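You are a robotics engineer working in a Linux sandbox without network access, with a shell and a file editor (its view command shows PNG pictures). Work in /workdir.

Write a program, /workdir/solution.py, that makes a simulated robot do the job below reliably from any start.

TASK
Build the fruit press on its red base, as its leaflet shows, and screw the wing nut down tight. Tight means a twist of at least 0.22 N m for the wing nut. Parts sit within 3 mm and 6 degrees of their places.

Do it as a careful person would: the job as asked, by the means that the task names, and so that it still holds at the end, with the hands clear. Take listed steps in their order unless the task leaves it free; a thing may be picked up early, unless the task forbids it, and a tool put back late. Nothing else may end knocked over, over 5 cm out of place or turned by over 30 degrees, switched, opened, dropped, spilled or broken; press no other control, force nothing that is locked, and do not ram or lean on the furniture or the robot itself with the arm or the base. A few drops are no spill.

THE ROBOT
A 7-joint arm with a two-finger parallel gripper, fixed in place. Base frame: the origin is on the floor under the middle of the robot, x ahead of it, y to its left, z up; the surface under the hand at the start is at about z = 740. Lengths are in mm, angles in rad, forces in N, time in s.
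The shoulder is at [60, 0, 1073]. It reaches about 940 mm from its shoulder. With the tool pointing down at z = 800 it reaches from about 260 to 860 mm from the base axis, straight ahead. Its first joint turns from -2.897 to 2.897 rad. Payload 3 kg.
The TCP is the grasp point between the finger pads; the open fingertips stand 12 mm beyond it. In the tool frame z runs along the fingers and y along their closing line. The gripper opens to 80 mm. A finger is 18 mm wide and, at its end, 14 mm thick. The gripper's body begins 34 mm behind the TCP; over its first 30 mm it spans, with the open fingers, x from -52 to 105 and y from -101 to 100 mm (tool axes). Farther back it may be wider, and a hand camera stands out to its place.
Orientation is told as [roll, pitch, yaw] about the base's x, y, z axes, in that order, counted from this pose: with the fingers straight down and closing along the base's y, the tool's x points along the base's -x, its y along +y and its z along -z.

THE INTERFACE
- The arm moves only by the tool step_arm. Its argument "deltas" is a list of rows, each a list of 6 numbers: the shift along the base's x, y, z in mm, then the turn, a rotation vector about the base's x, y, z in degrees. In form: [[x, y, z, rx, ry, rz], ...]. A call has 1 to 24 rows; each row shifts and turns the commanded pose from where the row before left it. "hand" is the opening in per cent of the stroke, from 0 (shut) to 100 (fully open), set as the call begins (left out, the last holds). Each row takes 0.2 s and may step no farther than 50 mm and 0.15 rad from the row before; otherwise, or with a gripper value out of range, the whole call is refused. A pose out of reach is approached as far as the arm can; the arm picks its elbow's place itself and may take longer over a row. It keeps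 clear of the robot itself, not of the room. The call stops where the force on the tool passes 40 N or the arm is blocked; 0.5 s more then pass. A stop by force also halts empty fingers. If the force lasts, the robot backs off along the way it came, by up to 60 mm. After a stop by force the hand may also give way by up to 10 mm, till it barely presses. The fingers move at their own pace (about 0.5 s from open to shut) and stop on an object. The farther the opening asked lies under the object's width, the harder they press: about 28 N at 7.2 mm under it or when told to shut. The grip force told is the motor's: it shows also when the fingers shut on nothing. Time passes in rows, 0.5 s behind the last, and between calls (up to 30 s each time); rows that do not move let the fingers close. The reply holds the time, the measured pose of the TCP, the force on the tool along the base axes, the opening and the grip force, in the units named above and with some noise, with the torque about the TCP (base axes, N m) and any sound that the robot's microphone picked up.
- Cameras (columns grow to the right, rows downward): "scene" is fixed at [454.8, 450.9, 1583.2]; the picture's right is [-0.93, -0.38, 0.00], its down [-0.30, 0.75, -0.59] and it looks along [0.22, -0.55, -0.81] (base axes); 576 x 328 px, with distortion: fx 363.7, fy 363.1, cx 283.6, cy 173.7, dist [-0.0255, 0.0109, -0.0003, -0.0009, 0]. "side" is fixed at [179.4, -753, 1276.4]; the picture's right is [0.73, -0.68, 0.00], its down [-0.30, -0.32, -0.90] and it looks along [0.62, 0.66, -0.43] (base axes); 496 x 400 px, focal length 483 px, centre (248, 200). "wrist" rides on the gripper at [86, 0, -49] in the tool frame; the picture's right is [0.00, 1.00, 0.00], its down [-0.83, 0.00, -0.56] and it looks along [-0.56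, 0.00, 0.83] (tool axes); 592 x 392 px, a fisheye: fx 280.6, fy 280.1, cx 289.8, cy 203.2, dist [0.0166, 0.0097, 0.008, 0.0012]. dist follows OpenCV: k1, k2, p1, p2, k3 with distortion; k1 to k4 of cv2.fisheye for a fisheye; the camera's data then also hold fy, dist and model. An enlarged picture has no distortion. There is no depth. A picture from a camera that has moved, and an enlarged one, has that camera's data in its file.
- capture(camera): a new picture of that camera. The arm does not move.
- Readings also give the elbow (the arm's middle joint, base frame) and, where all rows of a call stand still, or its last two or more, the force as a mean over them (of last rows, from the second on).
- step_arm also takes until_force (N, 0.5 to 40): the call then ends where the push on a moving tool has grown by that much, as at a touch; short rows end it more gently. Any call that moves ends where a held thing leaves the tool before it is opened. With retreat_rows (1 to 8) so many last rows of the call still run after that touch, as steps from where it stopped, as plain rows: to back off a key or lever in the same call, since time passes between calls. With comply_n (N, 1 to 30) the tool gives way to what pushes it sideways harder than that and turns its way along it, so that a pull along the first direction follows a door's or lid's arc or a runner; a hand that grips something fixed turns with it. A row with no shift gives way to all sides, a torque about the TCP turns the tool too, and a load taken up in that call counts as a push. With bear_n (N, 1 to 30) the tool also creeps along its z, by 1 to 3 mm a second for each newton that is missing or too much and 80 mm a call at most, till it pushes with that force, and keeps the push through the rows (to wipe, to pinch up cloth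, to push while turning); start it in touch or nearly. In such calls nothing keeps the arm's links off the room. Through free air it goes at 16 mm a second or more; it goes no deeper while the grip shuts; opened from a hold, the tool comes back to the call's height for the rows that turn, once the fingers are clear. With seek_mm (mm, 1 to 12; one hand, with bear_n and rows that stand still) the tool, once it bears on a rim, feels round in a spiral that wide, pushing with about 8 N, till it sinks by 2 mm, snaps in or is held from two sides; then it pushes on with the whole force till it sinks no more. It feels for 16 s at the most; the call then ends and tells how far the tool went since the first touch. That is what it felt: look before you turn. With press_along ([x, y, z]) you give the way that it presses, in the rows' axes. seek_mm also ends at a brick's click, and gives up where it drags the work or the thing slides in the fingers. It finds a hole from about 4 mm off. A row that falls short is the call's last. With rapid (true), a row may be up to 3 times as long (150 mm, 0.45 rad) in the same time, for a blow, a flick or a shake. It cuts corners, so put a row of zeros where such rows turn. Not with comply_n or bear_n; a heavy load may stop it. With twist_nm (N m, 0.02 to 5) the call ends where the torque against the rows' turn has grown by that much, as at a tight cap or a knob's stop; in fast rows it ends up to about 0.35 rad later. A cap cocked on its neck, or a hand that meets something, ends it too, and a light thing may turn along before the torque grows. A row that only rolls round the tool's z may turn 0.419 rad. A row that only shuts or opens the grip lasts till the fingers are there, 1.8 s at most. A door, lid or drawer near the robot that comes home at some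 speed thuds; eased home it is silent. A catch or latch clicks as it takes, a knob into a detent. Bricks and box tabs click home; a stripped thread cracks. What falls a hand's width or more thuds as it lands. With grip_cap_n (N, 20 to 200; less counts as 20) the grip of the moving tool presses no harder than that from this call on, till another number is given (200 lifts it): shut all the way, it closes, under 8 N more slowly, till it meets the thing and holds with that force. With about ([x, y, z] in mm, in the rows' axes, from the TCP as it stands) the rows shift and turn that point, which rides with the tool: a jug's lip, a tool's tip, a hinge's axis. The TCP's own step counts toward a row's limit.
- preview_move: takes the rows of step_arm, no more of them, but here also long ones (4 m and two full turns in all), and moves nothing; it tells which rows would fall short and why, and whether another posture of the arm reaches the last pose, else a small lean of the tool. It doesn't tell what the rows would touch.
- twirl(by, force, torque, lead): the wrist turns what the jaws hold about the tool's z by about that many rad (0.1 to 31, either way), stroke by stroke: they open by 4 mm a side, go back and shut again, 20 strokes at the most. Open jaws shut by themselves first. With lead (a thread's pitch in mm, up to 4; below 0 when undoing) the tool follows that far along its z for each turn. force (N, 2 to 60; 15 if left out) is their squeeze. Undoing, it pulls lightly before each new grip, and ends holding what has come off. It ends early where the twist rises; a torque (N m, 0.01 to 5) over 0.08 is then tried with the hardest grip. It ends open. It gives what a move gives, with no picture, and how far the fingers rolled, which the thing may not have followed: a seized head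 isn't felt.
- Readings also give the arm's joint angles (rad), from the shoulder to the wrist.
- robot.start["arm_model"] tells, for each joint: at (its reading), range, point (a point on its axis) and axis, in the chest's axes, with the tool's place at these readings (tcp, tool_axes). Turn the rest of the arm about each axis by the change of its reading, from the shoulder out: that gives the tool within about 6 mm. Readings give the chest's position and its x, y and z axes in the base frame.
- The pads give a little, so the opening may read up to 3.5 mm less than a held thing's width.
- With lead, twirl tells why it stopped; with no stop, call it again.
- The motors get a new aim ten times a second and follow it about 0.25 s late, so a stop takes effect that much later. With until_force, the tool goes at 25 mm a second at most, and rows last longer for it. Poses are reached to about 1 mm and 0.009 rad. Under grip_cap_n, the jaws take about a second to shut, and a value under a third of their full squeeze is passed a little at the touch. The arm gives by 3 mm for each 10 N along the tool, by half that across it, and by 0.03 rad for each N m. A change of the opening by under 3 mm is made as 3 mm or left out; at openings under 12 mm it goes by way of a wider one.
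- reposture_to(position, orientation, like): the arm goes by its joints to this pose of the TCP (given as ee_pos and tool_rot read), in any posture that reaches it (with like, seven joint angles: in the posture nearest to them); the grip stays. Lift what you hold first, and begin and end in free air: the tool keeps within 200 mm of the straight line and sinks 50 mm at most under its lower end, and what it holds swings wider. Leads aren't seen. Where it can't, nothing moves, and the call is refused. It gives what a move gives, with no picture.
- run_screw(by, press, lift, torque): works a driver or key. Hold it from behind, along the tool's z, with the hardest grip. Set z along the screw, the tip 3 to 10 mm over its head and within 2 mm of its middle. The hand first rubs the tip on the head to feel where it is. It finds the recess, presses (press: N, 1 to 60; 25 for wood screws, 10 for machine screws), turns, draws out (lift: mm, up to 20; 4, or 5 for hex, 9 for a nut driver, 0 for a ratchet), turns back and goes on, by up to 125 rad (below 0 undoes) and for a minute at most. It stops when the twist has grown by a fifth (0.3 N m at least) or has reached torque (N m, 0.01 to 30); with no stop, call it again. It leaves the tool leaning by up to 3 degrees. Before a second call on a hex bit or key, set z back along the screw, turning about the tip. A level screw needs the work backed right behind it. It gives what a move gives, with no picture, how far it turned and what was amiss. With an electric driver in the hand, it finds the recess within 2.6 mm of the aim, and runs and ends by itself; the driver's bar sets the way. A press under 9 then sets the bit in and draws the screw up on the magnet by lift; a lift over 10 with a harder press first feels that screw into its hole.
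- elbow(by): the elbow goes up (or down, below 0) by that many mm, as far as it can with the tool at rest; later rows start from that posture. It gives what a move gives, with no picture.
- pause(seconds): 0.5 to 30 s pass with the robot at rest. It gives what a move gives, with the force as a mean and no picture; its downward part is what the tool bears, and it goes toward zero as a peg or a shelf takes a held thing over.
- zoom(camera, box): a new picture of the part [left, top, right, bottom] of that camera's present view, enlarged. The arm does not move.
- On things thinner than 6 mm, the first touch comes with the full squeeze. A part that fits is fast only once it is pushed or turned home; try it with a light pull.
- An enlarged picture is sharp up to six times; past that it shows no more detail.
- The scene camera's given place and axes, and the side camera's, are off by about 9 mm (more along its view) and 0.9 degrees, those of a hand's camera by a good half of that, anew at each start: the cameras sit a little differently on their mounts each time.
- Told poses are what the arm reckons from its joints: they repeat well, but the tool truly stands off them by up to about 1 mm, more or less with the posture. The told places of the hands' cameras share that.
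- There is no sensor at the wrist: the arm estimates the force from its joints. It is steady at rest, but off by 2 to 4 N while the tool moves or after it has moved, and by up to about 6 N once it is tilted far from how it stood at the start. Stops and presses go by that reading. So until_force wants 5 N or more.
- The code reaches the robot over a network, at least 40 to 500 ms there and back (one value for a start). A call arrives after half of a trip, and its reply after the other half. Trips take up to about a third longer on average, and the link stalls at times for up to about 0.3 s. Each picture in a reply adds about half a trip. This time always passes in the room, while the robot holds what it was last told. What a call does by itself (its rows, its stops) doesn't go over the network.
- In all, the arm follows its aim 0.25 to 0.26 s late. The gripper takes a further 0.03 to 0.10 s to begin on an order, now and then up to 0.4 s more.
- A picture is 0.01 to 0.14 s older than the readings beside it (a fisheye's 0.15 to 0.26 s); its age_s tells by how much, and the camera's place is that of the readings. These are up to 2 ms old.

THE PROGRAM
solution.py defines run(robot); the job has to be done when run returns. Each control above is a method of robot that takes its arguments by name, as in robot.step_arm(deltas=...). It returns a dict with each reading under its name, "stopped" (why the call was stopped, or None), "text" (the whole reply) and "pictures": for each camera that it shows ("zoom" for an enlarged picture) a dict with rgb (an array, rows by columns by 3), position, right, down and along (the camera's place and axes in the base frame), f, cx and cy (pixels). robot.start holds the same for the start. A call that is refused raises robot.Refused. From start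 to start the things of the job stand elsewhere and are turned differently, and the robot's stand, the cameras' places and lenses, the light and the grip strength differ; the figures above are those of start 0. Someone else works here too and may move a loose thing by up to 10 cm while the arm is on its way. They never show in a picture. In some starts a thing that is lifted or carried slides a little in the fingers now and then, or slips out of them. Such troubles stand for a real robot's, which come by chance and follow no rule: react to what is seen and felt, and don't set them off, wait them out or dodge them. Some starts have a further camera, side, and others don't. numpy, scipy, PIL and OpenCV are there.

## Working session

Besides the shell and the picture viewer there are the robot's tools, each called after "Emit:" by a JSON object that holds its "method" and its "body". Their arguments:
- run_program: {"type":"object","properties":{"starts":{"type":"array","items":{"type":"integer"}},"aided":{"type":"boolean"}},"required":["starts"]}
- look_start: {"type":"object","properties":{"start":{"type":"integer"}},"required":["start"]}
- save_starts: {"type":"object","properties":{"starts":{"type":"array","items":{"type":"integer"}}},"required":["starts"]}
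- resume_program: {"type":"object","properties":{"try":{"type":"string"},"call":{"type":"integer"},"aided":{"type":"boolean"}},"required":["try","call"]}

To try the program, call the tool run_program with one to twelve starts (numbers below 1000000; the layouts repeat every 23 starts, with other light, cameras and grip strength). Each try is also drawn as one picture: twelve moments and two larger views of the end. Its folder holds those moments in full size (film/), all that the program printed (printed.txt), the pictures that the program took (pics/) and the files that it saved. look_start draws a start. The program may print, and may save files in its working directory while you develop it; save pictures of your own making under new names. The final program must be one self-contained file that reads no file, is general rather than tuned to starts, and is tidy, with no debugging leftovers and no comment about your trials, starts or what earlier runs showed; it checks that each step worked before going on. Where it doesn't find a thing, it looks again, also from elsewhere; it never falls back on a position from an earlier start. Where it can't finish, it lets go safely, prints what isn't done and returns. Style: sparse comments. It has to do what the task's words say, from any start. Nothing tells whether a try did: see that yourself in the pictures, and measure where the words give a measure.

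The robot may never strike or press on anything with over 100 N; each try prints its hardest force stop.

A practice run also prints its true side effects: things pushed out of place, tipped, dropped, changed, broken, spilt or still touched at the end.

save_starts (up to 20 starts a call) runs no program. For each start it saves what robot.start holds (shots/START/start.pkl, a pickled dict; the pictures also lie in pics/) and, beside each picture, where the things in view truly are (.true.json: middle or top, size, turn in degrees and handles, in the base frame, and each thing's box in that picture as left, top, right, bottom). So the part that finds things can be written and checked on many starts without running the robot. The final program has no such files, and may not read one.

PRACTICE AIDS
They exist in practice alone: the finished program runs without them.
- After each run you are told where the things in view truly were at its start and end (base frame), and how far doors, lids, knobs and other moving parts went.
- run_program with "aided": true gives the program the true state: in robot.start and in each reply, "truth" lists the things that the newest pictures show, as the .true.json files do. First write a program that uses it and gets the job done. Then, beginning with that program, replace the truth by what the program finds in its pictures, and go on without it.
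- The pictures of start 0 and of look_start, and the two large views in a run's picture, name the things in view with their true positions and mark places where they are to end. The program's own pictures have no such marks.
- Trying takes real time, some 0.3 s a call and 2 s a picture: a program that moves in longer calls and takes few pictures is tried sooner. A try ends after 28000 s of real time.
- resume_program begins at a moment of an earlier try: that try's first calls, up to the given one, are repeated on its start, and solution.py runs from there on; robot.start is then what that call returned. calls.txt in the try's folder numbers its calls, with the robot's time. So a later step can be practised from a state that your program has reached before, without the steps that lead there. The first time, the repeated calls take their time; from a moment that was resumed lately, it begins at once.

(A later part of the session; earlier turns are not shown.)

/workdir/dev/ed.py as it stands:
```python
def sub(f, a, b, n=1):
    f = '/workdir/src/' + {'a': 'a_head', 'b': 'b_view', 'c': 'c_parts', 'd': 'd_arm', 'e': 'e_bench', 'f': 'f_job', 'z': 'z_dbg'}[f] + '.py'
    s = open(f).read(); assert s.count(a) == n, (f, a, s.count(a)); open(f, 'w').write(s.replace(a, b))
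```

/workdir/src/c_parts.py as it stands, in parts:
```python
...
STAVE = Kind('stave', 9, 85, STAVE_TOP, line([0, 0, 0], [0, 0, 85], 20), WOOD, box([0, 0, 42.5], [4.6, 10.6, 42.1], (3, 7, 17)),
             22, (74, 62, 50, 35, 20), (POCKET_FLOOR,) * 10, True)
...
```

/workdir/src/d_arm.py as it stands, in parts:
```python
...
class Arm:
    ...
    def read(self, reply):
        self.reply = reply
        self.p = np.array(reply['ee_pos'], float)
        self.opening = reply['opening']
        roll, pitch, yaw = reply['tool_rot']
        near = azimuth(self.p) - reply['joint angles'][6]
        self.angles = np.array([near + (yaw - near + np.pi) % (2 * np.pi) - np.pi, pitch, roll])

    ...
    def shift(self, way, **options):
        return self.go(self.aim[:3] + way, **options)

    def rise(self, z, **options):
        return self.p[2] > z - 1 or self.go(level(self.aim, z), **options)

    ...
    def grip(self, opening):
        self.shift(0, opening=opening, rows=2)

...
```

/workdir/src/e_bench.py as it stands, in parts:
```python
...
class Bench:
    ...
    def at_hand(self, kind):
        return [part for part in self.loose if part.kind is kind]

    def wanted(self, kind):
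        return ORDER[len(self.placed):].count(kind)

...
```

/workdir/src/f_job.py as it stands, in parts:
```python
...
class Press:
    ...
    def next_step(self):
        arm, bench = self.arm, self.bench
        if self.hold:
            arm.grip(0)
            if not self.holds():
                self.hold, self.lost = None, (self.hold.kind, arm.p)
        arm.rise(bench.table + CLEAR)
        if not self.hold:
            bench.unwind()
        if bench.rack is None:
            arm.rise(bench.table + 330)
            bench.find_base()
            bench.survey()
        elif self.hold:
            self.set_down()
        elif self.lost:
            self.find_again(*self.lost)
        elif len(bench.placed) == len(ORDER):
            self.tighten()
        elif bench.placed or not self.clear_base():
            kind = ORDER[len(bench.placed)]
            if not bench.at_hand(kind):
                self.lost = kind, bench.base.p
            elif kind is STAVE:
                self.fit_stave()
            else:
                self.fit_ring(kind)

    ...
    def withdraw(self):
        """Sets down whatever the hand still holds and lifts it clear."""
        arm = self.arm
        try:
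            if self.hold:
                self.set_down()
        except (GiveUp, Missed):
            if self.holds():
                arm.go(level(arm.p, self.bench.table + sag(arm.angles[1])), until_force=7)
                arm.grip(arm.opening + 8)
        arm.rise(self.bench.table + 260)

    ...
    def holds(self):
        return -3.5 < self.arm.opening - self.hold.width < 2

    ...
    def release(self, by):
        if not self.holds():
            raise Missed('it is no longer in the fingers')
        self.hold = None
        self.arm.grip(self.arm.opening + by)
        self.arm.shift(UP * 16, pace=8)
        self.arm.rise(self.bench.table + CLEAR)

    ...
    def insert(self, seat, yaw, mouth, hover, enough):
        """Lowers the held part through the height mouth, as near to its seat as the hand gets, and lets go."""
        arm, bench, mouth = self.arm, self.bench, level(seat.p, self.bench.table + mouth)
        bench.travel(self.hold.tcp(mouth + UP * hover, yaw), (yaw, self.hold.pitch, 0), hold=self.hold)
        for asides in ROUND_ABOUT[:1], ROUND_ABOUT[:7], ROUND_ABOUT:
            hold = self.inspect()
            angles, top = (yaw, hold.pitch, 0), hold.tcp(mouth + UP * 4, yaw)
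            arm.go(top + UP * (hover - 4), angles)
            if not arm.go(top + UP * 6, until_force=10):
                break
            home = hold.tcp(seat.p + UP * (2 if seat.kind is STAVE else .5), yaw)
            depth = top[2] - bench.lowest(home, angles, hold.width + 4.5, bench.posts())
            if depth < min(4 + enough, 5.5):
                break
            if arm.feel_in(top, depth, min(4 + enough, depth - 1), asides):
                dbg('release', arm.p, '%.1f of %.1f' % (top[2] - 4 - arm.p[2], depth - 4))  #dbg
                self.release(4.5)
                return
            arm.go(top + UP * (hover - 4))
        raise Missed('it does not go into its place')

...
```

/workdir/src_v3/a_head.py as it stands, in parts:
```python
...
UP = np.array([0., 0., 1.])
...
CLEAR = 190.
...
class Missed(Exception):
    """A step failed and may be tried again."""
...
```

```bash
cd /workdir; cat src/a_head.py src/c_parts.py
```

```text
"""Builds the fruit press on its base and screws the wing nut down tight.

Things are found by fitting their edges to enlarged pictures of the wrist camera.
Lengths are in mm; the hand's orientation is (yaw, pitch, roll) with the yaw unwrapped.
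"""
from collections import Counter
from dataclasses import dataclass, replace
from functools import cached_property
from itertools import islice, permutations, product

import cv2
import numpy as np
from scipy.optimize import least_squares
from scipy.spatial.transform import Rotation

UP = np.array([0., 0., 1.])
SHOULDER = np.array([60., 0., 1073.])
CAMERA_AT = np.array([86., 0., -49.])
CAMERA_AXES = np.array([[0, 1, 0], [-.8267, 0, -.5626], [-.5626, 0, .8267]]).T
YAW_RANGE = (-2.05, 3.55)
SIGHT = .39
CLEAR = 190.


class GiveUp(Exception):
    """The job can't be finished."""


class Missed(Exception):
    """A step failed and may be tried again."""


def turn(yaw, pitch=0., roll=0.):
    return Rotation.from_euler('xyz', [roll, pitch, yaw]).as_matrix()


def tool_axes(angles):
    return turn(*angles) * [-1, 1, -1]


def heading(angle):
    return np.array([np.cos(angle), np.sin(angle), 0.])


def azimuth(p):
    return np.arctan2(p[1] - SHOULDER[1], p[0] - SHOULDER[0])


def apart(a, b):
    return np.hypot(a[0] - b[0], a[1] - b[1])


def level(p, z):
    return np.array([p[0], p[1], z])


def wrapped(angle, period):
    return (angle + period / 2) % period - period / 2


def slab(xs, ys, zs, spacing=6.):
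    return np.array(list(product(*(np.linspace(a, b, int(np.ceil(abs(b - a) / spacing)) + 1) for a, b in (xs, ys, zs)))))


def yaws_like(yaw, period, p):
    """The yaws, a whole number of periods from this one, that the wrist can take at p."""
    low, high = azimuth(p) + np.array(YAW_RANGE)
    return np.arange(low + (yaw - low) % period, high, period)


# ---------------------------------------------------------------- the parts
# Heights count from a part's foot; seats, the spindle's tip and the pockets' rim from the table.

@dataclass(eq=False)
class Kind:
    """shape is what shows from above when it stands; face, the points whose colour must lie within tints."""
    name: str
    radius: float
    height: float
    shape: np.ndarray
    face: np.ndarray
    tints: tuple
    edges: np.ndarray = None
    width: float = 0.
    grip_heights: tuple = ()
    seats: tuple = ()
    two_way: bool = False
    yaws: tuple = (0.,)
    least_score: float = .65

    def spot(self, view, centre, half, count=6):
        """The parts of this kind that the view shows standing round centre."""
        parts = []
        for score, p, yaw in view.search(self.shape, centre, half, self.yaws, count):
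            if score > self.least_score and self.coloured([view], p[None], turn(yaw)[None])[0]:
                x, _ = fit([view], lambda x, _: placed(self.shape, level(x, p[2]), turn(x[2])),
                           [p[0], p[1], yaw], [2, 2, .1], (2, 1, 1))
                parts.append(Part(self, level(x, p[2]), x[2], score))
        return parts

    def feet(self, middles, axes):
        return middles - axes[..., 2] * self.height / 2

    def scores(self, views, middles, axes, every=2):
        def score(middles, axes):
            edges = placed(self.edges[::every], self.feet(middles, axes), axes)
            return np.mean([view.agreement(facing(edges, view.eye)) for view in views], 0)
        return in_batches(score, middles, axes)

    def anchors(self, length):
        """The places and tangents on the part where a straight piece of edge of that length may lie."""
        if self is STAVE:
            return [(np.array([4.6, 10.6, z]), UP) for z in (1 + length / 2, 84 - length / 2) if 22 < length < 95]
        rims = HUB[:14:2] if self is NUT else self.edges[self.edges[:, 1] == 0]
        return [(edge[:3], edge[3:6]) for edge in rims if np.hypot(*edge[:2]) > max(10, length / 1.1)]

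    def coloured(self, views, feet, axes):
        """Which of these poses show the part's colour in half of the views."""
        def share(feet, axes):
            (low, high), face = np.transpose(self.tints), placed(self.face[:, :3], feet, axes)
            return np.mean([((low < tints) & (tints < high)).all(1) for tints in (view.colours(face) for view in views)], 0)
        return in_batches(share, feet, axes) >= .5

    def possible(self, views, feet, axes, posts):
        """Which of these poses have the part's colour and don't run into the posts."""
        def inside(feet, axes):
            beside, above = gaps(placed(self.face[2::4, :3], feet, axes), posts)
            return ((beside < -1) & (above < 1.5)).any(-1).mean(-1)
        return (in_batches(inside, feet, axes) < .35) & self.coloured(views, feet, axes)

    def find(self, views, low, high, posts):
        """The likeliest parts of this kind, in any pose, between two corners of space and outside the posts."""
        spins = Rotation.from_rotvec(np.outer(np.arange(0, 2 * np.pi, .18), [1, 0, 0])).as_matrix()
        middles, axes = [np.zeros((0, 3))], [np.zeros((0, 3, 3))]
        for place, along, length in ridges(views, low, high):
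            for (anchor, tangent), sense in product(self.anchors(length), (1, -1)):
                axes.append(frame(along * sense) @ spins @ frame(tangent).T)
                middles.append(place + axes[-1] @ (UP * self.height / 2 - anchor))
        middles, axes = np.vstack(middles), np.vstack(axes)
        scores = self.scores(views, middles, axes) - (middles[:, 2] < low[2] + 3)
        best = np.argsort(-scores)[:8000]
        best = best[self.possible(views, self.feet(middles[best], axes[best]), axes[best], posts)]
        best = best[places_in_crowd(middles[best]) < 15][:300]
        middles, axes, scores = middles[best], axes[best], scores[best]
        noise = np.random.default_rng(0)
        for step in np.geomspace(1, .25, 70 if len(best) else 0):
            moved = middles + noise.normal(0, step, middles.shape)
            turned = Rotation.from_rotvec(noise.normal(0, step / 17, middles.shape)).as_matrix() @ axes
            new = self.scores(views, moved, turned)
            better = new > scores
            middles[better], axes[better], scores[better] = moved[better], turned[better], new[better]
        parts = []
        for i in np.argsort(-scores):
            if len(parts) < 30 and all(np.linalg.norm(middles[i] - part.middle) > 4 for part in parts):
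                parts.append(posed(self, middles[i], axes[i], scores[i]))
        return parts


@dataclass(eq=False)
class Part:
    """Its foot is at p; it is tipped by tilt toward yaw and turned by spin about its own axis."""
    kind: Kind
    p: np.ndarray
    yaw: float = 0.
    score: float = 0.
    tilt: float = 0.
    spin: float = 0.

    @property
    def axes(self):
        return turn(self.yaw, self.tilt) @ turn(self.spin)

    @property
    def middle(self):
        return self.p + self.axes[:, 2] * self.kind.height / 2

    @property
    def edges(self):
        return placed(self.kind.edges, self.p, self.axes)

    def flipped(self):
        return replace(self, p=2 * self.middle - self.p, yaw=self.yaw + np.pi, tilt=np.pi - self.tilt, spin=-self.spin)

    def met_from(self, yaw, height):
        """The pose that the pads of a hand at that yaw give it as they shut at that height, and how far they right it."""
        ahead, left, up = self.axes[:, 2] @ turn(yaw)
        tilt = np.arctan2(ahead, up)
        own = turn(yaw, tilt).T @ self.axes
        foot = self.p + (self.axes[:, 2] - turn(yaw, tilt)[:, 2]) * min(height, self.kind.height)
        return Part(self.kind, foot, yaw, self.score, tilt, wrapped(np.arctan2(own[1, 0], own[0, 0]), np.pi)), abs(left)

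    def agreement(self, views):
        return self.kind.scores(views, self.middle[None], self.axes[None], 1)[0]

    def shift_in(self, view):
        """How far the view shows the part from its place, or None if it isn't there."""
        shape, steps = facing(self.edges, view.eye), slab((-5, 5), (-5, 5), (0, 0), .4)
        scores = view.agreement(placed(shape, steps))
        x, share = fit([view], lambda x, _: placed(shape, level(x, 0)), steps[scores.argmax(), :2], [2, 2], (1, .7, .7))
        dbg('last look', self.kind.name, x, round(scores.max(), 2), round(share, 2))  #dbg
        if scores.max() > .35:
            return level(x, 0) * (not self.tilt)

    def refined(self, views):
        """The pose that fits the views best; its score grows with the edges that they bear out."""
        kind, start = self.kind, self.axes

        def pose(x):
            axes = Rotation.from_rotvec(x[3:]).as_matrix() @ start
            return kind.feet(x[:3], axes), axes

        x, share = fit(views, lambda x, view: facing(placed(kind.edges, *pose(x)), view.eye),
                       np.r_[self.middle, 0, 0, 0], [3, 3, 3, .1, .1, .1], (2, 1.5, 1))
        part = posed(kind, x[:3], pose(x)[1])
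        shown = np.mean([view.visible(facing(part.edges, view.eye)).mean() for view in views])
        part.score = (part.agreement(views) + share) / 2 * (shown / .7) ** .2
        return part

    def posts(self):
        """Upright cylinders that cover the part: x, y, radius, top."""
        kind = self.kind
        if self.tilt:
            return ([(x, y, 2 if kind is STAVE else 5, z + .5) for x, y, z in self.edges[:, :3]]
                    + [(x, y, 5, z + 4) for x, y, z in placed(kind.face[1:-1, :3], self.p, self.axes) if kind is STAVE])
        if kind is STAVE:
            spots = [(0, y, 5) for y in (-6, 0, 6)]
        elif kind is NUT:
            spots = [(0, 0, 12.5)] + [(x, 0, 5) for x in (-24, -16, 16, 24)]
        elif kind is HOOP:
            spots = [(*point[:2], 10) for point in circle(46.5, 0, 30)]
        elif kind is RACK:
            spots = [(*place[:2], 23) for place in RACK_PLACES] + [(*point[:2], 7) for point in oblong(39, 88, 0, (8, 19))]
            spots += [(x, y, 7) for x, y in product((-40, 40), (-89, 89))]
        else:
            spots = [(0, 0, kind.radius)]
        return [(*(self.p + turn(self.yaw) @ [x, y, 0])[:2], radius, self.p[2] + kind.height) for x, y, radius in spots]


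def gaps(points, posts):
    """How far each point lies beside and above each post."""
    return np.hypot(points[..., :1] - posts[:, 0], points[..., 1:2] - posts[:, 1]) - posts[:, 2], points[..., 2:] - posts[:, 3]


def places_in_crowd(points):
    """For each point, how many before it lie in the same 15 mm cell."""
    cells = points // 15 @ [1, 1e3, 1e6]
    return np.array([np.sum(cells[:i] == cell) for i, cell in enumerate(cells)])


def frame(along):
    across = np.cross(along, [.123, .456, .881])
    across /= np.linalg.norm(across)
    return np.array([along, across, np.cross(along, across)]).T


def posed(kind, middle, axes, score=0.):
    if kind.two_way and axes[2, 2] < 0:
        axes = axes * [1, -1, -1]
    yaw, tilt = np.arctan2(axes[1, 2], axes[0, 2]), np.arccos(np.clip(axes[2, 2], -1, 1))
    own = turn(yaw, tilt).T @ axes
    return Part(kind, kind.feet(middle, axes), yaw, score, tilt, np.arctan2(own[1, 0], own[0, 0]))


def chamfered(radius, bore, height, c):
    upper = [(radius - c, height, 0, 0), (radius, height - c, 45, 90), (bore + c, height, 0, 0), (bore, height - c, -45, -45)]
    return upper + [(r, height - z, 180 - a, 180 - b) for r, z, a, b in upper]


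def round_kind(name, radius, height, corners, face, tints, **more):
    edges = lathe(*corners)
    return Kind(name, radius, height, edges[edges[:, 8] == 1, :6], circle(*face), tints, edges, **more)


RED, GREY, WOOD = ((.35, 4), (-.3, .8)), ((-.15, .12), (-.2, .15)), ((0, .6), (.1, 1.6))
TIP, RIM, POCKET_RADIUS, POCKET_STEP = 162., 44.2, 46., np.pi / 5
RACK_FLOOR, POCKET_FLOOR, HOOP_WALL = 5.7, 29.5, 46.5
RACK_PLACES = [np.array([x, y, RACK_FLOOR]) for x in (-23, 23) for y in range(-76, 77, 38)]
POCKETS = np.vstack([placed(oblong(6.6, 12.6, RIM, (2, 4)), POCKET_RADIUS * heading(a), turn(a))
                     for a in np.arange(10) * POCKET_STEP])
SPOUT = np.vstack([line([-77, 12 * s, 40], [-100, 7.5 * s, 40], 8) for s in (-1, 1)])
BASE_POSTS = (0, 0, 77, RIM), (-82, 0, 12, 40), (-93, 0, 9, 40), (0, 80, 13, 12), (0, -80, 13, 12), (0, 0, 5.5, TIP)
WING_TOPS = np.vstack([line([13 * s, y, 21], [28 * s, y, 21], 5) for s, y in product((-1, 1), (-3.7, 3.7))]
                      + [line([28 * s, -4, 21], [28 * s, 4, 21], 2) for s in (-1, 1)])
WINGS = np.array([edge for s in (-1, 1) for edge in box([20.1 * s, 0, 15.3], [8.1, 4.35, 5.6], (5, 2, 3)) if abs(edge[0]) > 13])
HUB = lathe((11.6, 22, 0, 90), (6.7, 22, 0, 0), (11.8, .3, 180, 90))
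STAVE_TOP = np.vstack([oblong(4, 10, 85, (2, 7))] + [line([-4, y, 50], [-4, y, 84], 8) for y in (-11, 11)])
STAVE_FRONT = np.vstack([line([-4, y, 0], [-4, y, 70], 14) for y in (-11, 11)]
                        + [line([x, -9, z], [x, 9, z], n) for x, z, n in ((-5, 1, 14), (-5, 84, 5), (-4, 85, 8), (4, 85, 12))])

BASE = Kind('red base', 77, 45, np.vstack([POCKETS, circle(57, RIM), circle(36.9, RIM), circle(76, 40)]), circle(55, RIM), RED,
            yaws=np.arange(0, POCKET_STEP, .07), least_score=.55)
RACK = Kind('rack', 100, 20, np.vstack([placed(oblong(5, 10.5, 85, (1, 3)), p) for p in RACK_PLACES]
                                       + [oblong(46, 95, 20, (14, 20))]), oblong(40, 85, 20), WOOD,
            yaws=np.arange(0, np.pi, .05), least_score=.4)
STAVE = Kind('stave', 9, 85, STAVE_TOP, line([0, 0, 0], [0, 0, 85], 20), WOOD, box([0, 0, 42.5], [4.6, 10.6, 42.1], (3, 7, 17)),
             22, (74, 62, 50, 35, 20), (POCKET_FLOOR,) * 10, True)
HOOP = round_kind('top hoop', 56.5, 13, [(55.8, 13, 0, 90), (37.1, 13, 0, 0), (56.3, 0, 180, 90)] + [(r, 0, 180, 180) for r in (36.7, 39.5, 53)],
                  (46, 13), RED, width=20, grip_heights=(17,), seats=(107,))
PLATE = round_kind('pressing plate', 35.5, 26, [(34.3, 12, 0, 90), (14, 26, 0, 0), (7.5, 26, 0, 0), (34.8, .3, 180, 90), (7.4, 0, 180, 180)],
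                   (27, 12), ((.08, .6), (.03, .55)), width=30, grip_heights=(26,), seats=(46,))
STRAINER = round_kind('strainer', 34, 16, [(34, 2.5, 0, 90), (10.3, 16, 0, 0), (6.9, 16, 0, 0), (34, 0, 180, 90), (6.9, 0, 180, 180)],
                      (25, 2.5), GREY, width=22, grip_heights=(18,), seats=(30,))
BLOCK = round_kind('pressing block', 24, 24, chamfered(24, 7, 24, 1.5),
                   (16, 24), ((-.05, .35), (-.03, .65)), width=48, grip_heights=(19,), seats=(72, 96), two_way=True, least_score=.8)
COLLAR = round_kind('thrust collar', 15, 9, chamfered(15, 6.75, 9, .8),
                    (11, 9), ((-.1, .5), (.45, 4)), width=30, grip_heights=(14,), seats=(120,), two_way=True)
NUT = Kind('wing nut', 29, 22, np.vstack([HUB[HUB[:, 8] == 1, :6], WING_TOPS]), circle(9, 22), ((-.3, .3), (-.3, .3)),
           np.vstack([HUB, WINGS]), 25, (17,), (129,), yaws=np.arange(0, np.pi, .13), least_score=.5)
RINGS = HOOP, PLATE, STRAINER, BLOCK, COLLAR, NUT
ORDER = [STRAINER] + [STAVE] * 10 + [PLATE, HOOP, BLOCK, BLOCK, COLLAR, NUT]


@dataclass
class Hold:
    """A part in the hand: upright at this pitch, its foot then at offset (ahead, left, up) from the TCP."""
    kind: Kind
    offset: np.ndarray
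    pitch: float
    spin: float = 0.

    @property
    def by_wing(self):
        return self.kind is NUT and abs(self.offset[0]) > 15

    @property
    def width(self):
        if self.by_wing:
            return 8.7
        if self.kind is STAVE:
            return 22 * abs(np.cos(self.spin)) + 10 * abs(np.sin(self.spin))
        if self.kind is NUT and abs(self.spin) > 1:
            return 56.5
        return 71 if self.kind is PLATE and abs(self.pitch) > 1.8 else self.kind.width

    def tcp(self, foot, yaw, tilt=0.):
        return foot - turn(yaw, tilt) @ self.offset

    def part(self, tcp, angles):
        tilt = angles[1] - self.pitch
        return Part(self.kind, tcp + turn(angles[0], tilt) @ self.offset, angles[0], 0., tilt, self.spin)

    def hang(self, pitch):
        """How far the part hangs under the TCP."""
        return -self.part(np.zeros(3), (0, pitch)).edges[:, 2].min()

    def measured(self, view):
        """The hold as the view shows it after any slide or swing between the pads, and the share of edges that agree."""
        kind, hand, start = self.kind, view.tool * [-1, 1, -1], np.r_[self.offset, self.pitch]
        plain = STAVE_FRONT if kind is STAVE else kind.shape
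        usual = -.35 < self.pitch < 1.2 and not (kind is STAVE and self.spin)

        def model(x, _):
            axes = hand @ turn(0, -x[3])
            pose = view.tcp + axes @ x[:3], axes @ turn(self.spin)
            return placed(plain, *pose) if usual else facing(placed(kind.edges, *pose), view.eye)

        def odds(x):
            return -np.sum(np.log1p(((x - start) / [1.5, 9, 5, .1]) ** 2), -1) / 40

        slides = np.array(list(product(np.arange(-4, 4.1), [0], np.arange(-18, 2.5, .6), [0])))
        guesses = []
        for swing in np.arange(-.4, .4, .7 / max(kind.height, kind.radius)):
            xs = start + slides + [0, 0, 0, swing]
            moves = slides[:, None, :3] @ (hand @ turn(0, -xs[0, 3])).T
            scores = view.agreement(model(start + [0, 0, 0, swing], view) + np.dstack([moves, 0 * moves])) + odds(xs)
            guesses.append((scores.max(), xs[scores.argmax()]))
        guesses = [start] + [x for _, x in sorted(guesses, key=lambda guess: -guess[0])[:3]]
        x, share = max((fit([view], model, x, [1, .5, 1.5, .03], (1.2, .8, .8)) for x in guesses),
                       key=lambda result: result[1] + odds(result[0]))
        return Hold(kind, np.array([x[0], self.offset[1], x[2]]), x[3], self.spin), share
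```

```bash
cd /workdir; cat src/z_dbg.py; grep -v preview runs/044_start39/log.txt | awk '$1>270 && $1<345' | cut -c1-200 | head -40; awk '$1>312 && $1<330' runs/044_start39/moves.txt | cut -c1-420
```

```text
import pickle as _pickle, os as _os
np.set_printoptions(precision=2, suppress=True, linewidth=220)
_LOG = []
_KNOWN = ('clock','ee_pos','tool_rot','contact_force','wrist_torque','opening','finger_force','joint angles','elbow','chest position','chest axes',"joints allow a turn about the tool's z of",'mean force','truth','stops so far')
def note(arm, rows, options):
    r = arm.reply
    extra = [l[:90] for l in r['text'].split('\n') if l.split(':')[0] not in _KNOWN]
    with open('moves.txt', 'a') as f:
        print('%.1f' % r['clock'], len(rows), np.sum(rows, 0).round(1), options, '->', arm.p, arm.angles, 'F', r['contact_force'], r['wrist_torque'], 'op', r['opening'], 'elb', r['elbow'], 'J', np.round(r['joint angles'], 2), extra or '', file=f)
    if any('heard' in l or 'limit' in l or 'short' in l or 'blocked' in l for l in extra): dbg('  ! %.1f' % r['clock'], arm.p, extra)
def keep(arm, reply, target, radius):
    pic = {k: v for k, v in reply['pictures']['zoom'].items() if k != 'rgb'}
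    _LOG.append(dict(pic=pic, tcp=arm.p, angles=arm.angles, opening=arm.opening, mount=arm.mount, target=target, radius=radius, truth=reply.get('truth'), clock=arm.reply['clock']))
    _pickle.dump(_LOG, open('views.pkl', 'wb'))
def dbg(*a):
    with open('log.txt', 'a') as f: print('[%d %.0f]' % (len(_LOG) - 1, _LOG[-1]['clock'] if _LOG else 0), *a, file=f)

def _src(v):
    if isinstance(v, Kind): return next(k for k, o in globals().items() if o is v and k.isupper())
    if isinstance(v, (Part, Hold)): return '%s(%s)' % (type(v).__name__, ', '.join('%s=%s' % (k, _src(o)) for k, o in vars(v).items()))
    if isinstance(v, np.ndarray): return 'np.array(%r)' % v.tolist()
    if isinstance(v, dict): return '{%s}' % ', '.join('%s: %s' % (_src(k), _src(o)) for k, o in v.items())
    if isinstance(v, list): return '[%s]' % ', '.join(map(_src, v))
    if isinstance(v, tuple): return '(%s)' % ''.join(_src(o) + ', ' for o in v)
    if isinstance(v, np.generic): return repr(v.item())
    return repr(v)
def save_state(press):
    try: press.arm.shift(0)
    except Missed: pass
    state = dict(bench={k: v for k, v in vars(press.bench).items() if k != 'arm'}, mount=press.arm.mount,
                 press={k: v for k, v in vars(press).items() if k not in ('arm', 'bench')})
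    with open('states.txt', 'a') as f: print(press.to_do()[0], press.arm.reply['clock'], _src(state), sep='|', file=f)
RESUME = None
def load_state(press):
    if RESUME:
        state = eval(RESUME)
        vars(press.bench).update(state['bench']); vars(press).update(state['press']); press.arm.mount = state['mount']
    if 'experiment' in globals(): experiment(press)
312.4 2 [-22.2   0.   79.4   0.    0.    0. ] {} -> [ 694.7  315.8 1009. ] [ 0.15  0.   -0.  ] F [-0.6, 0.5, -1.7] [0.17, 0.12, 0.21] op 21.3 elb [289.0, 73.0, 1294.0] J [ 0.19  0.58  0.36  1.43 -0.21  1.17  0.42] 
314.3 6 [-121.9 -192.8    0.1    0.1    0.    27.2] {} -> [ 572.5  122.9 1009.4] [ 0.63 -0.    0.01] F [-0.4, 0.5, -0.4] [0.32, 0.14, 0.25] op 21.3 elb [143.9, 19.2, 1388.0] J [-0.14  0.01  0.37  2.22  0.    0.91 -0.4 ] 
315.3 2 [  0.1   0.  -67.4  -0.1  -0.   -0. ] {} -> [573.2 123.5 942.3] [ 0.63  0.   -0.  ] F [-1.2, 0.6, -1.0] [0.25, -0.13, 0.33] op 21.3 elb [180.1, 14.9, 1375.9] J [-0.12  0.13  0.36  2.28 -0.07  0.74 -0.34] 
316.0 1 [-0.  -0.1 -0.1  0.  -0.  -0. ] {} -> [573.2 123.4 942.2] [0.63 0.   0.  ] F [-0.8, 0.6, -1.4] [0.24, -0.13, 0.36] op 21.3 elb [180.1, 14.9, 1375.9] J [-0.12  0.13  0.36  2.28 -0.07  0.75 -0.34] 
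316.8 1 [0. 0. 0. 0. 0. 0.] {} -> [573.2 123.4 942.3] [0.63 0.   0.  ] F [-0.7, 0.5, -1.3] [0.26, -0.1, 0.35] op 21.3 elb [180.1, 14.9, 1375.9] J [-0.12  0.13  0.36  2.28 -0.07  0.75 -0.34] 
317.9 1 [-0.1 -0.2 -0.5  0.  -0.1 -0. ] {} -> [573.3 123.5 941.3] [0.63 0.   0.  ] F [-0.9, 0.3, -0.3] [0.25, -0.12, 0.34] op 21.3 elb [181.0, 14.0, 1375.9] J [-0.12  0.13  0.36  2.28 -0.07  0.74 -0.34] 
320.9 2 [ -0.   -0.1 -59.9   0.    0.    0. ] {'until_force': 10} -> [573.4 123.2 881.2] [0.63 0.   0.  ] F [-0.7, 0.5, -0.9] [0.19, -0.08, 0.21] op 21.3 elb [218.0, 11.0, 1357.8] J [-0.1   0.26  0.33  2.3  -0.15  0.61 -0.29] 
321.6 1 [-0.1 -0.  -5.9  0.   0.   0. ] {} -> [573.6 123.1 875.6] [0.63 0.   0.  ] F [-0.8, -0.8, -0.5] [0.2, -0.09, 0.16] op 21.3 elb [221.9, 10.9, 1356.1] J [-0.1   0.27  0.32  2.3  -0.16  0.59 -0.28] 
322.8 3 [-0.1 -0.  -8.4  0.   0.   0. ] {'until_force': 7} -> [573.4 123.  867.6] [ 0.63  0.   -0.  ] F [-0.7, -0.6, -0.1] [0.09, -0.04, 0.12] op 21.3 elb [227.0, 10.0, 1352.9] J [-0.09  0.29  0.32  2.3  -0.17  0.57 -0.27] 
323.6 2 [0. 0. 0. 0. 0. 0.] {'hand': 32.25} -> [573.5 122.8 867.2] [0.63 0.   0.  ] F [-1.0, 0.2, 0.1] [0.11, -0.04, 0.16] op 29.0 elb [227.0, 10.0, 1352.9] J [-0.1   0.29  0.32  2.3  -0.16  0.57 -0.28] ['stopped in row 1: the force on the tool passed its limit at 40 N (the readings are from af']
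324.4 1 [0. 0. 0. 0. 0. 0.] {} -> [573.6 122.8 867.2] [0.63 0.   0.  ] F [-0.9, 0.0, 0.0] [0.12, -0.04, 0.16] op 29.0 elb [227.0, 10.0, 1352.9] J [-0.1   0.29  0.32  2.3  -0.16  0.57 -0.28] 
325.3 2 [ 0.   0.  62.3  0.   0.   0. ] {} -> [573.2 123.2 929.5] [0.63 0.   0.  ] F [-1.1, 0.7, -0.5] [0.13, -0.04, 0.08] op 29.0 elb [186.9, 13.9, 1374.1] J [-0.12  0.15  0.35  2.29 -0.08  0.71 -0.34] 
326.8 1 [-0.3  0.3 14.   0.1  0.   0. ] {'hand': 32.5} -> [573.4 122.8 943.8] [0.63 0.   0.  ] F [-0.8, -0.4, -0.1] [0.24, -0.05, 0.2] op 26.2 elb [179.0, 15.0, 1376.9] J [-0.12  0.13  0.36  2.28 -0.06  0.75 -0.35] 
328.9 6 [ 91.5 223.7  -0.1  -0.2  -0.1 -27.1] {'hand': 32.5} -> [664.9 346.9 943.2] [ 0.15  0.01 -0.  ] F [-0.6, -0.2, -1.4] [0.23, -0.03, 0.24] op 26.2 elb [290.0, 89.1, 1286.9] J [ 0.26  0.61  0.31  1.56 -0.21  1.02  0.48] 
329.7 1 [ -0.   -0.  -13.4   0.   -0.1   0. ] {'hand': 32.5} -> [665.  347.  930.1] [0.16 0.01 0.  ] F [-0.9, 0.8, 0.0] [0.06, -0.01, 0.22] op 26.2 elb [293.9, 90.0, 1283.1] J [ 0.27  0.63  0.31  1.56 -0.22  0.99  0.48] 
```

```bash
cd /workdir; grep -v preview runs/044_start39/log.txt | sed -n 1,75p | cut -c1-190 | grep -v "base \[\|spout\|stock\|last look" | head -50; grep -h calibrated runs/044_*/log.txt | cut -c1-140; grep "stopped in row 1: the force on the tool passed" runs/0[34]*/moves.txt | grep "hand" | cut -c1-150 | head
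```

```text
[9 39] calibrated [610.08 149.93 739.52   0.     8.38   3.28  -9.15   0.16  -0.16   0.72] 0.8653560830860534 8
[18 82] rack [693.42 312.91 739.52] 0.15628860499511116 0.7384543
[18 82] grip pressing plate 18.9 [ -5.     0.   -28.12] 0.3 [720.57 112.58 767.64] [0.52 0.3  0.  ] 46 1.94
[18 82] grip pressing plate 0.1 [  0.   0. -26.] 0.0 [716.24 110.09 765.52] [-0.  0.  0.] 46 9.18
[19 89] drawn out [ 0.56 -0.21]
[19 89] set down [ 545.12 -230.08  764.9 ] [-0.44  0.    0.  ] 0.0
[20 105] held pressing plate [-0.06  0.    0.27] 0.1 deg 0.92
[20 105] down at 0.4690398139498484 [ 545.21 -229.76  739.52]
[20 105] grip pressing block 0.0 [  0.   0. -19.] 0.0 [480.16 140.66 758.52] [0.26 0.   0.  ] 64 16.44
[20 105] grip strainer 0.0 [  0.   0. -18.] 0.0 [453.17 -91.78 757.52] [-0.19  0.    0.  ] 38 20.0
[22 130] held strainer [-0.3   0.    0.47] 0.4 deg 0.79
[22 130] release [610.4 150.1 868. ] 51.3 of 50.6
[23 142] seat strainer 0.71
[23 142] stave [682.53 234.25 745.22] [0.16 0.   0.  ] pocket 3.14 0.0
[25 156] held stave [0.22 0.   0.24] 0.1 deg 0.86
[25 156] release [564.  149.6 856.7] 9.5 of 9.9
[26 167] seat stave 0.89
[26 167] stave [676.61 271.79 745.22] [0.16 0.   0.  ] pocket 4.4 1.26
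[28 184] held stave [ 0.72  0.   -0.19] -0.5 deg 0.97
[28 184] release [595.7 105.3 856.1] 10.2 of 10.4
[29 195] seat stave 0.87
[29 195] stave [727.97 241.41 745.22] [0.16 0.   0.  ] pocket 1.89 -1.26
[31 214] held stave [-0.8   0.    0.29] 0.4 deg 0.95
[31 214] touched 5.4 of 13.4 [0 0]
[32 223] held stave [0.03 0.   0.11] -0.0 deg 0.98
[32 223] release [595.4 193.1 856.1] 9.8 of 9.3
[33 233] seat stave 0.94
[33 233] stave [722.05 278.95 745.22] [0.16 0.   0.  ] pocket 5.65 2.51
[35 252] held stave [0.02 0.   0.44] 0.2 deg 0.97
[35 252] release [647.6 123.1 856.2] 9.7 of 9.5
[36 262] seat stave 0.8
[36 262] stave [670.7  309.33 745.22] [0.16 0.   0.  ] pocket 0.63 3.77
[38 287] held stave [-0.01  0.    0.14] -0.1 deg 0.92
[38 287] release [647.1 177.4 856.6] 9.4 of 9.8
[39 297] seat stave 0.88
[39 297] stave [716.14 316.49 745.22] [0.16 0.   0.  ] pocket 3.77 0.63
[41 317] held stave [0.08 0.   0.4 ] 0.0 deg 0.94
[41 317] release [573.4 123.  867.6] 4.0 of 4.4
[41 317]   ! 323.6 [573.5 122.8 867.2] ['stopped in row 1: the force on the tool passed its limit at 40 N (the readings are from af']
[41 317] MISSED stave 6 the hand ran into something
[41 317] stave [664.78 346.86 745.22] [0.16 0.   0.  ] pocket 3.77 0.63
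[43 342] held stave [0.55 0.   0.13] -0.5 deg 0.93
[43 342] MISSED stave 6 it does not go into its place
[43 342] set down [495.1  -30.08 827.27] [-0.07 -0.01  0.  ] 0.0
[44 352] held stave [-0.55  0.    0.97] -1.0 deg 1.00
[44 352] down at 0.6964743614940971 [495.15 -30.17 739.12]
[44 352] stave [495.15 -30.17 739.52] [-0.07  0.    0.  ] pocket 3.77 0.63
[46 373] held stave [ 0.26  0.   -0.07] -1.0 deg 0.99
[46 373] MISSED stave 6 it does not go into its place
[46 373] set down [495.1  -30.08 827.57] [-0.07 -0.02  0.  ] 0.0
[9 45] calibrated [659.31   0.22 740.25  -0.    -0.41   1.5   -4.24  -0.23   0.51  -1.07] 0.8857566765578635 8
[9 51] calibrated [610.22 -99.88 740.12   0.    -3.08   5.79   2.31  -0.43  -0.42   1.55] 0.8161901225399183 8
[9 50] calibrated [ 709.89 -100.82  740.44   -0.      8.07   -0.62   -5.54    0.77    0.29   -1.13] 0.8130563798219584 8
[9 54] calibrated [610.07  49.97 740.04   0.    -3.79  -1.77  -0.01  -0.55   0.18   0.54] 0.859375 8
[9 39] calibrated [610.08 149.93 739.52   0.     8.38   3.28  -9.15   0.16  -0.16   0.72] 0.8653560830860534 8
[9 46] calibrated [ 659.36 -149.73  739.91    0.     -6.4    -2.96    1.     -0.05   -0.38   -1.53] 0.8824188129899216 8
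[9 53] calibrated [710.23  49.76 739.81  -0.    -2.23  -2.01   1.36  -0.82  -0.32   0.06] 0.8539576365663322 8
[9 38] calibrated [609.94 -50.56 739.71  -0.    -4.94   1.3   -2.13   0.39  -0.44  -0.33] 0.8390207715133531 8
[9 60] calibrated [ 759.92 -100.02  739.36   -0.      0.47   -2.55    6.34    0.45    0.35    0.74] 0.9039317507418397 8
[9 40] calibrated [709.94 -99.95 739.38   0.     7.06   1.1   -4.78  -1.38   0.18   0.42] 0.884272997032641 8
[9 41] calibrated [610.28 149.59 738.63  -0.    -4.47  -0.94  11.94  -0.12  -1.55  -0.1 ] 0.8451228592702904 8
[9 46] calibrated [610.78  49.28 739.84  -0.    -3.86  -3.75   0.63   0.38   0.91   0.67] 0.8152818991097923 8
runs/031_start16/moves.txt:979.9 2 [0. 0. 0. 0. 0. 0.] {'hand': 0.0} -> [610.5 146.5 884.1] [ 1.75 -0.01  0.  ] F [2.1, 1.4, 0.2] [0.02, 0.33, 0.02] o
runs/035_start20/moves.txt:978.0 2 [0. 0. 0. 0. 0. 0.] {'hand': 0.0} -> [709.6  49.6 886.9] [ 1.51 -0.    0.  ] F [-1.3, -0.8, 1.7] [0.05, -0.05, 0.06
runs/044_start39/moves.txt:323.6 2 [0. 0. 0. 0. 0. 0.] {'hand': 32.25} -> [573.5 122.8 867.2] [0.63 0.   0.  ] F [-1.0, 0.2, 0.1] [0.11, -0.04, 0.16] 
```

```bash
cd /workdir; cat > /tmp/e1.py <<'EOF'
exec(open('/workdir/dev/ed.py').read())
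sub('f', """        if not self.holds():
            raise Missed('it is no longer in the fingers')
        self.hold = None
        self.arm.grip(self.arm.opening + by)
        self.arm.shift(UP * 16, pace=8)
        self.arm.rise(self.bench.table + CLEAR)
""", """        arm = self.arm
        if not self.holds():
            raise Missed('it is no longer in the fingers')
        arm.grip(arm.opening + by)
        self.hold, self.lost = None, (self.hold.kind, arm.p)
        arm.shift(UP * 16, pace=8)
        arm.rise(self.bench.table + CLEAR)
        self.lost = None
""")
sub('f', "            if not bench.at_hand(kind):\n", "            if len(bench.at_hand(kind)) < bench.wanted(kind):\n")
sub('f', """                self.release(4.5)
""", """                if seat.kind is STAVE:
                    arm.shift(UP * .8)
                self.release(4.5)
""")
EOF
python3 /tmp/e1.py; grep -v preview runs/044_start38/log.txt | grep -v "base \[\|spout\|stave \[\|seat stave\|held stave\|release" | cut -c1-230 | head -70
```

```text
[9 54] calibrated [610.07  49.97 740.04   0.    -3.79  -1.77  -0.01  -0.55   0.18   0.54] 0.859375 8
[17 96] stock [('hoop', [511.9, 245.1], 0.96), ('plate', [648.5, -100.1], 0.91), ('strainer', [487.6, 45.4], 0.92), ('block', [523.5, -165.1], 0.97), ('block', [623.0, -366.5], 0.96), ('collar', [698.9, 38.7], 0.76), ('nut', [516.
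[18 111] rack [702.87 270.45 740.04] 2.964137154272963 0.78373927
[18 111] grip pressing plate 0.1 [  0.   0. -26.] 0.0 [ 648.46 -100.05  766.04] [-0.52  0.    0.  ] 46 18.27
[18 111] grip thrust collar 14.7 [ -5.   0. -14.] 0.0 [703.7   40.02 754.04] [0.26 0.   0.  ] 46 1.93
[19 128] last look thrust collar [4.71 3.72] 0.14 0.62
[19 128] MISSED strainer it is not where it was seen
[27 202] examined thrust collar [699.07  38.76 744.54] [([698.6, 38.3, 744.2], 0.01, 0.68), ([698.6, 38.3, 744.2], 0.01, 0.66), ([698.3, 37.9, 746.3], 0.16, 0.48)]
[31 246] examined thrust collar [657.05 169.83 770.41] [([677.5, 192.8, 772.0], 1.57, 0.42), ([682.8, 196.0, 773.8], 1.57, 0.39), ([684.7, 196.9, 769.2], 1.57, 0.36)]
[35 274] examined thrust collar [ 649.45 -100.52  769.53] []
[39 315] unwind [1.543, -0.885, -1.484, 1.953, -0.852, 1.36, -0.866]
[39 315] repostured [ 478.9    38.   1139.6     0.09    0.     -0.  ] [0.03, -0.431, 0.054, 2.335, 0.021, 1.237, -0.019]
[43 374] examined thrust collar [699.27  38.71 744.54] [([698.4, 38.3, 744.4], 0.01, 0.69), ([698.4, 38.3, 744.5], 0.01, 0.68), ([698.0, 38.1, 747.6], 0.31, 0.42)]
[51 471] examined thrust collar [698.72  38.45 744.54] [([698.5, 38.2, 744.0], 0.01, 0.69), ([698.5, 38.2, 744.0], 0.01, 0.67), ([698.0, 38.0, 746.5], 0.27, 0.45)]
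[55 515] examined thrust collar [664.1  345.15 752.58] [([693.7, 352.2, 767.4], 1.55, 0.24)]
[59 544] examined thrust collar [640.72 209.72 764.35] [([666.0, 202.2, 771.9], 1.55, 0.3), ([640.6, 209.7, 764.4], 1.52, 0.27), ([656.7, 201.2, 768.2], 1.49, 0.25)]
[67 608] examined thrust collar [ 608.46 -111.01  753.97] []
[69 631] unwind [1.3, 0.569, -1.543, 2.489, 0.766, 0.782, 0.798]
[69 631] repostured [ 478.     38.   1139.6     0.09    0.     -0.  ] [0.03, -0.433, 0.054, 2.337, 0.021, 1.241, -0.019]
[71 651] examined thrust collar [ 496.13 -150.16  751.8 ] []
[87 801] examined thrust collar [652.99 314.56 758.67] [([689.5, 292.9, 773.3], 1.56, 0.29), ([698.0, 294.7, 764.9], 1.56, 0.28), ([652.8, 314.9, 758.4], 1.12, 0.23)]
[91 831] examined thrust collar [644.06 265.02 759.63] [([679.0, 276.4, 766.6], 1.54, 0.28), ([678.6, 270.5, 766.8], 1.55, 0.25), ([643.9, 265.0, 759.6], 1.12, 0.2)]
[95 859] examined thrust collar [656.21 335.94 772.07] [([660.8, 348.5, 769.4], 1.12, 0.27), ([689.7, 335.6, 791.6], 1.3, 0.26)]
[97 879] unwind [1.246, 0.826, -1.969, 2.349, 0.737, 1.26, 0.894]
[97 879] repostured [ 478.3    38.   1140.      0.09    0.     -0.  ] [0.024, -0.435, 0.058, 2.337, 0.024, 1.237, -0.021]
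[103 929] examined thrust collar [ 597.07 -353.72  755.43] []
[107 964] found thrust collar [698.45  38.32 740.04] 1.6582841711099068 0.0 0.0 0.6879704073486951
[107 964] grip pressing plate 0.1 [  0.   0. -26.] 0.0 [ 648.46 -100.05  766.04] [-0.52  0.    0.  ] 46 18.27
[107 964] grip thrust collar 16.9 [ -5.    -0.   -16.72] 0.45 [703.37  37.46 756.76] [-0.17  0.45  0.  ] 46 5.97
[108 992] last look thrust collar [-0.28 -0.11] 0.34 0.57
[108 992] MISSED strainer it is not where it was seen
[112 1014] unwind [1.969, -0.571, -1.84, 1.805, -0.532, 1.201, -1.077]
[112 1014] repostured [ 478.6    37.9  1139.9     0.09   -0.      0.  ] [0.033, -0.435, 0.049, 2.337, 0.024, 1.237, -0.017]
[116 1071] examined thrust collar [698.89  39.17 744.54] [([698.6, 38.3, 744.0], 0.01, 0.65), ([698.5, 38.3, 744.2], 0.01, 0.64), ([698.1, 38.3, 747.5], 0.27, 0.44)]
[120 1118] examined thrust collar [685.33  41.41 769.58] [([698.5, 38.2, 744.5], 0.01, 0.67), ([698.1, 38.2, 745.9], 0.18, 0.53), ([686.5, 48.6, 765.3], 1.56, 0.48)]
[124 1169] examined thrust collar [671.48 168.64 755.18] [([687.7, 198.3, 767.5], 1.55, 0.41), ([692.1, 200.3, 763.3], 1.54, 0.38)]
[132 1250] examined thrust collar [699.04  38.74 744.54] [([698.4, 38.4, 744.3], 0.01, 0.67), ([698.4, 38.4, 744.4], 0.01, 0.67), ([698.1, 38.7, 747.3], 0.25, 0.45)]
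[136 1296] examined thrust collar [682.2   23.78 765.36] [([698.6, 38.4, 744.4], 0.0, 0.67), ([697.9, 38.2, 747.5], 0.28, 0.47), ([686.1, 49.8, 766.7], 1.54, 0.39)]
[144 1397] examined thrust collar [698.77  38.69 744.54] [([698.6, 38.4, 744.4], 0.01, 0.66), ([698.6, 38.4, 744.4], 0.01, 0.66), ([698.2, 38.7, 748.0], 0.28, 0.44)]
[148 1440] examined thrust collar [665.09 173.81 763.55] [([695.9, 201.8, 768.7], 1.52, 0.37), ([685.4, 198.2, 765.2], 1.54, 0.37), ([691.7, 199.8, 774.1], 1.53, 0.36)]
[152 1469] examined thrust collar [638.46 200.28 751.46] [([666.8, 202.7, 770.1], 1.57, 0.37), ([664.5, 198.2, 769.8], 1.55, 0.31), ([658.7, 180.9, 771.5], 1.2, 0.26)]
[153 1481] unwind [1.595, 0.667, -1.977, 2.253, 0.48, 1.562, -0.476]
[153 1481] repostured [ 477.7    38.4  1140.1     0.09    0.     -0.  ] [0.03, -0.436, 0.054, 2.337, 0.021, 1.239, -0.017]
[160 1541] examined thrust collar [605.28 -86.51 762.62] [([612.0, -87.8, 756.5], 1.47, 0.4)]
[164 1575] examined thrust collar [ 607.75 -112.34  758.23] []
[171 1645] unwind [1.262, 0.408, -1.81, 2.286, 0.567, 0.817, -0.403]
[171 1645] repostured [ 478.6    37.8  1140.1     0.09    0.     -0.  ] [0.031, -0.433, 0.052, 2.335, 0.021, 1.239, -0.019]
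[176 1694] examined thrust collar [ 628.64 -137.36  759.97] []
[184 1770] examined thrust collar [638.97 227.23 767.88] [([639.1, 226.6, 768.0], 1.05, 0.32), ([673.7, 240.2, 766.4], 1.54, 0.29)]
[188 1798] examined thrust collar [652.51 327.27 762.37] [([674.6, 298.2, 774.4], 1.56, 0.29), ([674.8, 330.9, 798.5], 1.37, 0.28)]
[192 1826] examined thrust collar [645.95 278.27 760.45] [([668.7, 296.9, 763.5], 1.03, 0.31), ([646.1, 278.3, 759.4], 1.1, 0.21)]
[197 1869] unwind [2.07, -1.07, -2.264, 1.086, -0.679, 1.62, 0.29]
[197 1869] repostured [ 478.9    38.   1140.      0.09   -0.      0.  ] [0.031, -0.433, 0.052, 2.337, 0.024, 1.237, -0.019]
[200 1892] examined thrust collar [ 593.11 -355.99  752.83] []
[204 1925] found thrust collar [698.5   38.17 740.04] 0.2968355757308263 0.0 0.0 0.6709319358532349
[204 1925] grip pressing plate 0.1 [  0.   0. -26.] 0.0 [ 648.46 -100.05  766.04] [-0.52  0.    0.  ] 46 18.27
[204 1925] grip thrust collar 18.1 [ -5.    -0.   -16.72] 0.45 [703.38  37.05 756.76] [-0.23  0.45  0.  ] 46 4.81
[205 1953] last look thrust collar [-0.01  0.07] 0.32 0.58
[205 1953] MISSED strainer it is not where it was seen
[213 2027] examined thrust collar [698.84  38.78 744.54] [([698.4, 38.2, 744.5], 0.02, 0.66), ([698.4, 38.2, 744.5], 0.01, 0.65), ([698.0, 38.4, 747.8], 0.28, 0.46)]
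[217 2072] examined thrust collar [686.07  41.12 766.24] [([698.5, 38.4, 744.2], 0.01, 0.68), ([698.1, 38.4, 745.3], 0.14, 0.56), ([686.5, 48.5, 765.1], 1.56, 0.44)]
[221 2119] examined thrust collar [670.89 167.6  756.7 ] [([686.3, 197.3, 771.7], 1.5, 0.38), ([691.5, 199.8, 765.0], 1.5, 0.37), ([698.0, 202.2, 766.0], 1.52, 0.36)]
[225 2148] unwind [1.515, -0.623, -1.583, 1.988, -0.614, 1.19, -1.007]
[225 2148] repostured [ 478.5    37.9  1140.2     0.09    0.      0.  ] [0.031, -0.433, 0.052, 2.335, 0.023, 1.239, -0.021]
[229 2206] examined thrust collar [699.25  38.67 744.54] [([698.4, 38.2, 744.3], 0.01, 0.69), ([698.4, 38.2, 744.4], 0.01, 0.68), ([698.0, 38.3, 747.6], 0.27, 0.42)]
[237 2301] examined thrust collar [698.55  38.43 744.54] [([698.5, 38.4, 744.3], 0.01, 0.69), ([698.5, 38.3, 744.4], 0.01, 0.68), ([698.1, 38.5, 747.5], 0.25, 0.46)]
[241 2347] examined thrust collar [639.02 207.67 767.49] [([666.9, 202.6, 770.0], 1.57, 0.36), ([667.0, 203.2, 764.0], 1.57, 0.36), ([665.2, 196.6, 773.9], 1.48, 0.29)]
[245 2375] examined thrust collar [663.98 344.28 751.6 ] [([690.7, 344.0, 773.5], 1.55, 0.28), ([675.8, 356.6, 758.7], 1.41, 0.26)]
[253 2442] examined thrust collar [603.7  -86.26 763.03] []
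[255 2465] unwind [1.307, 0.641, -1.553, 2.487, 0.843, 0.829, 0.75]
```

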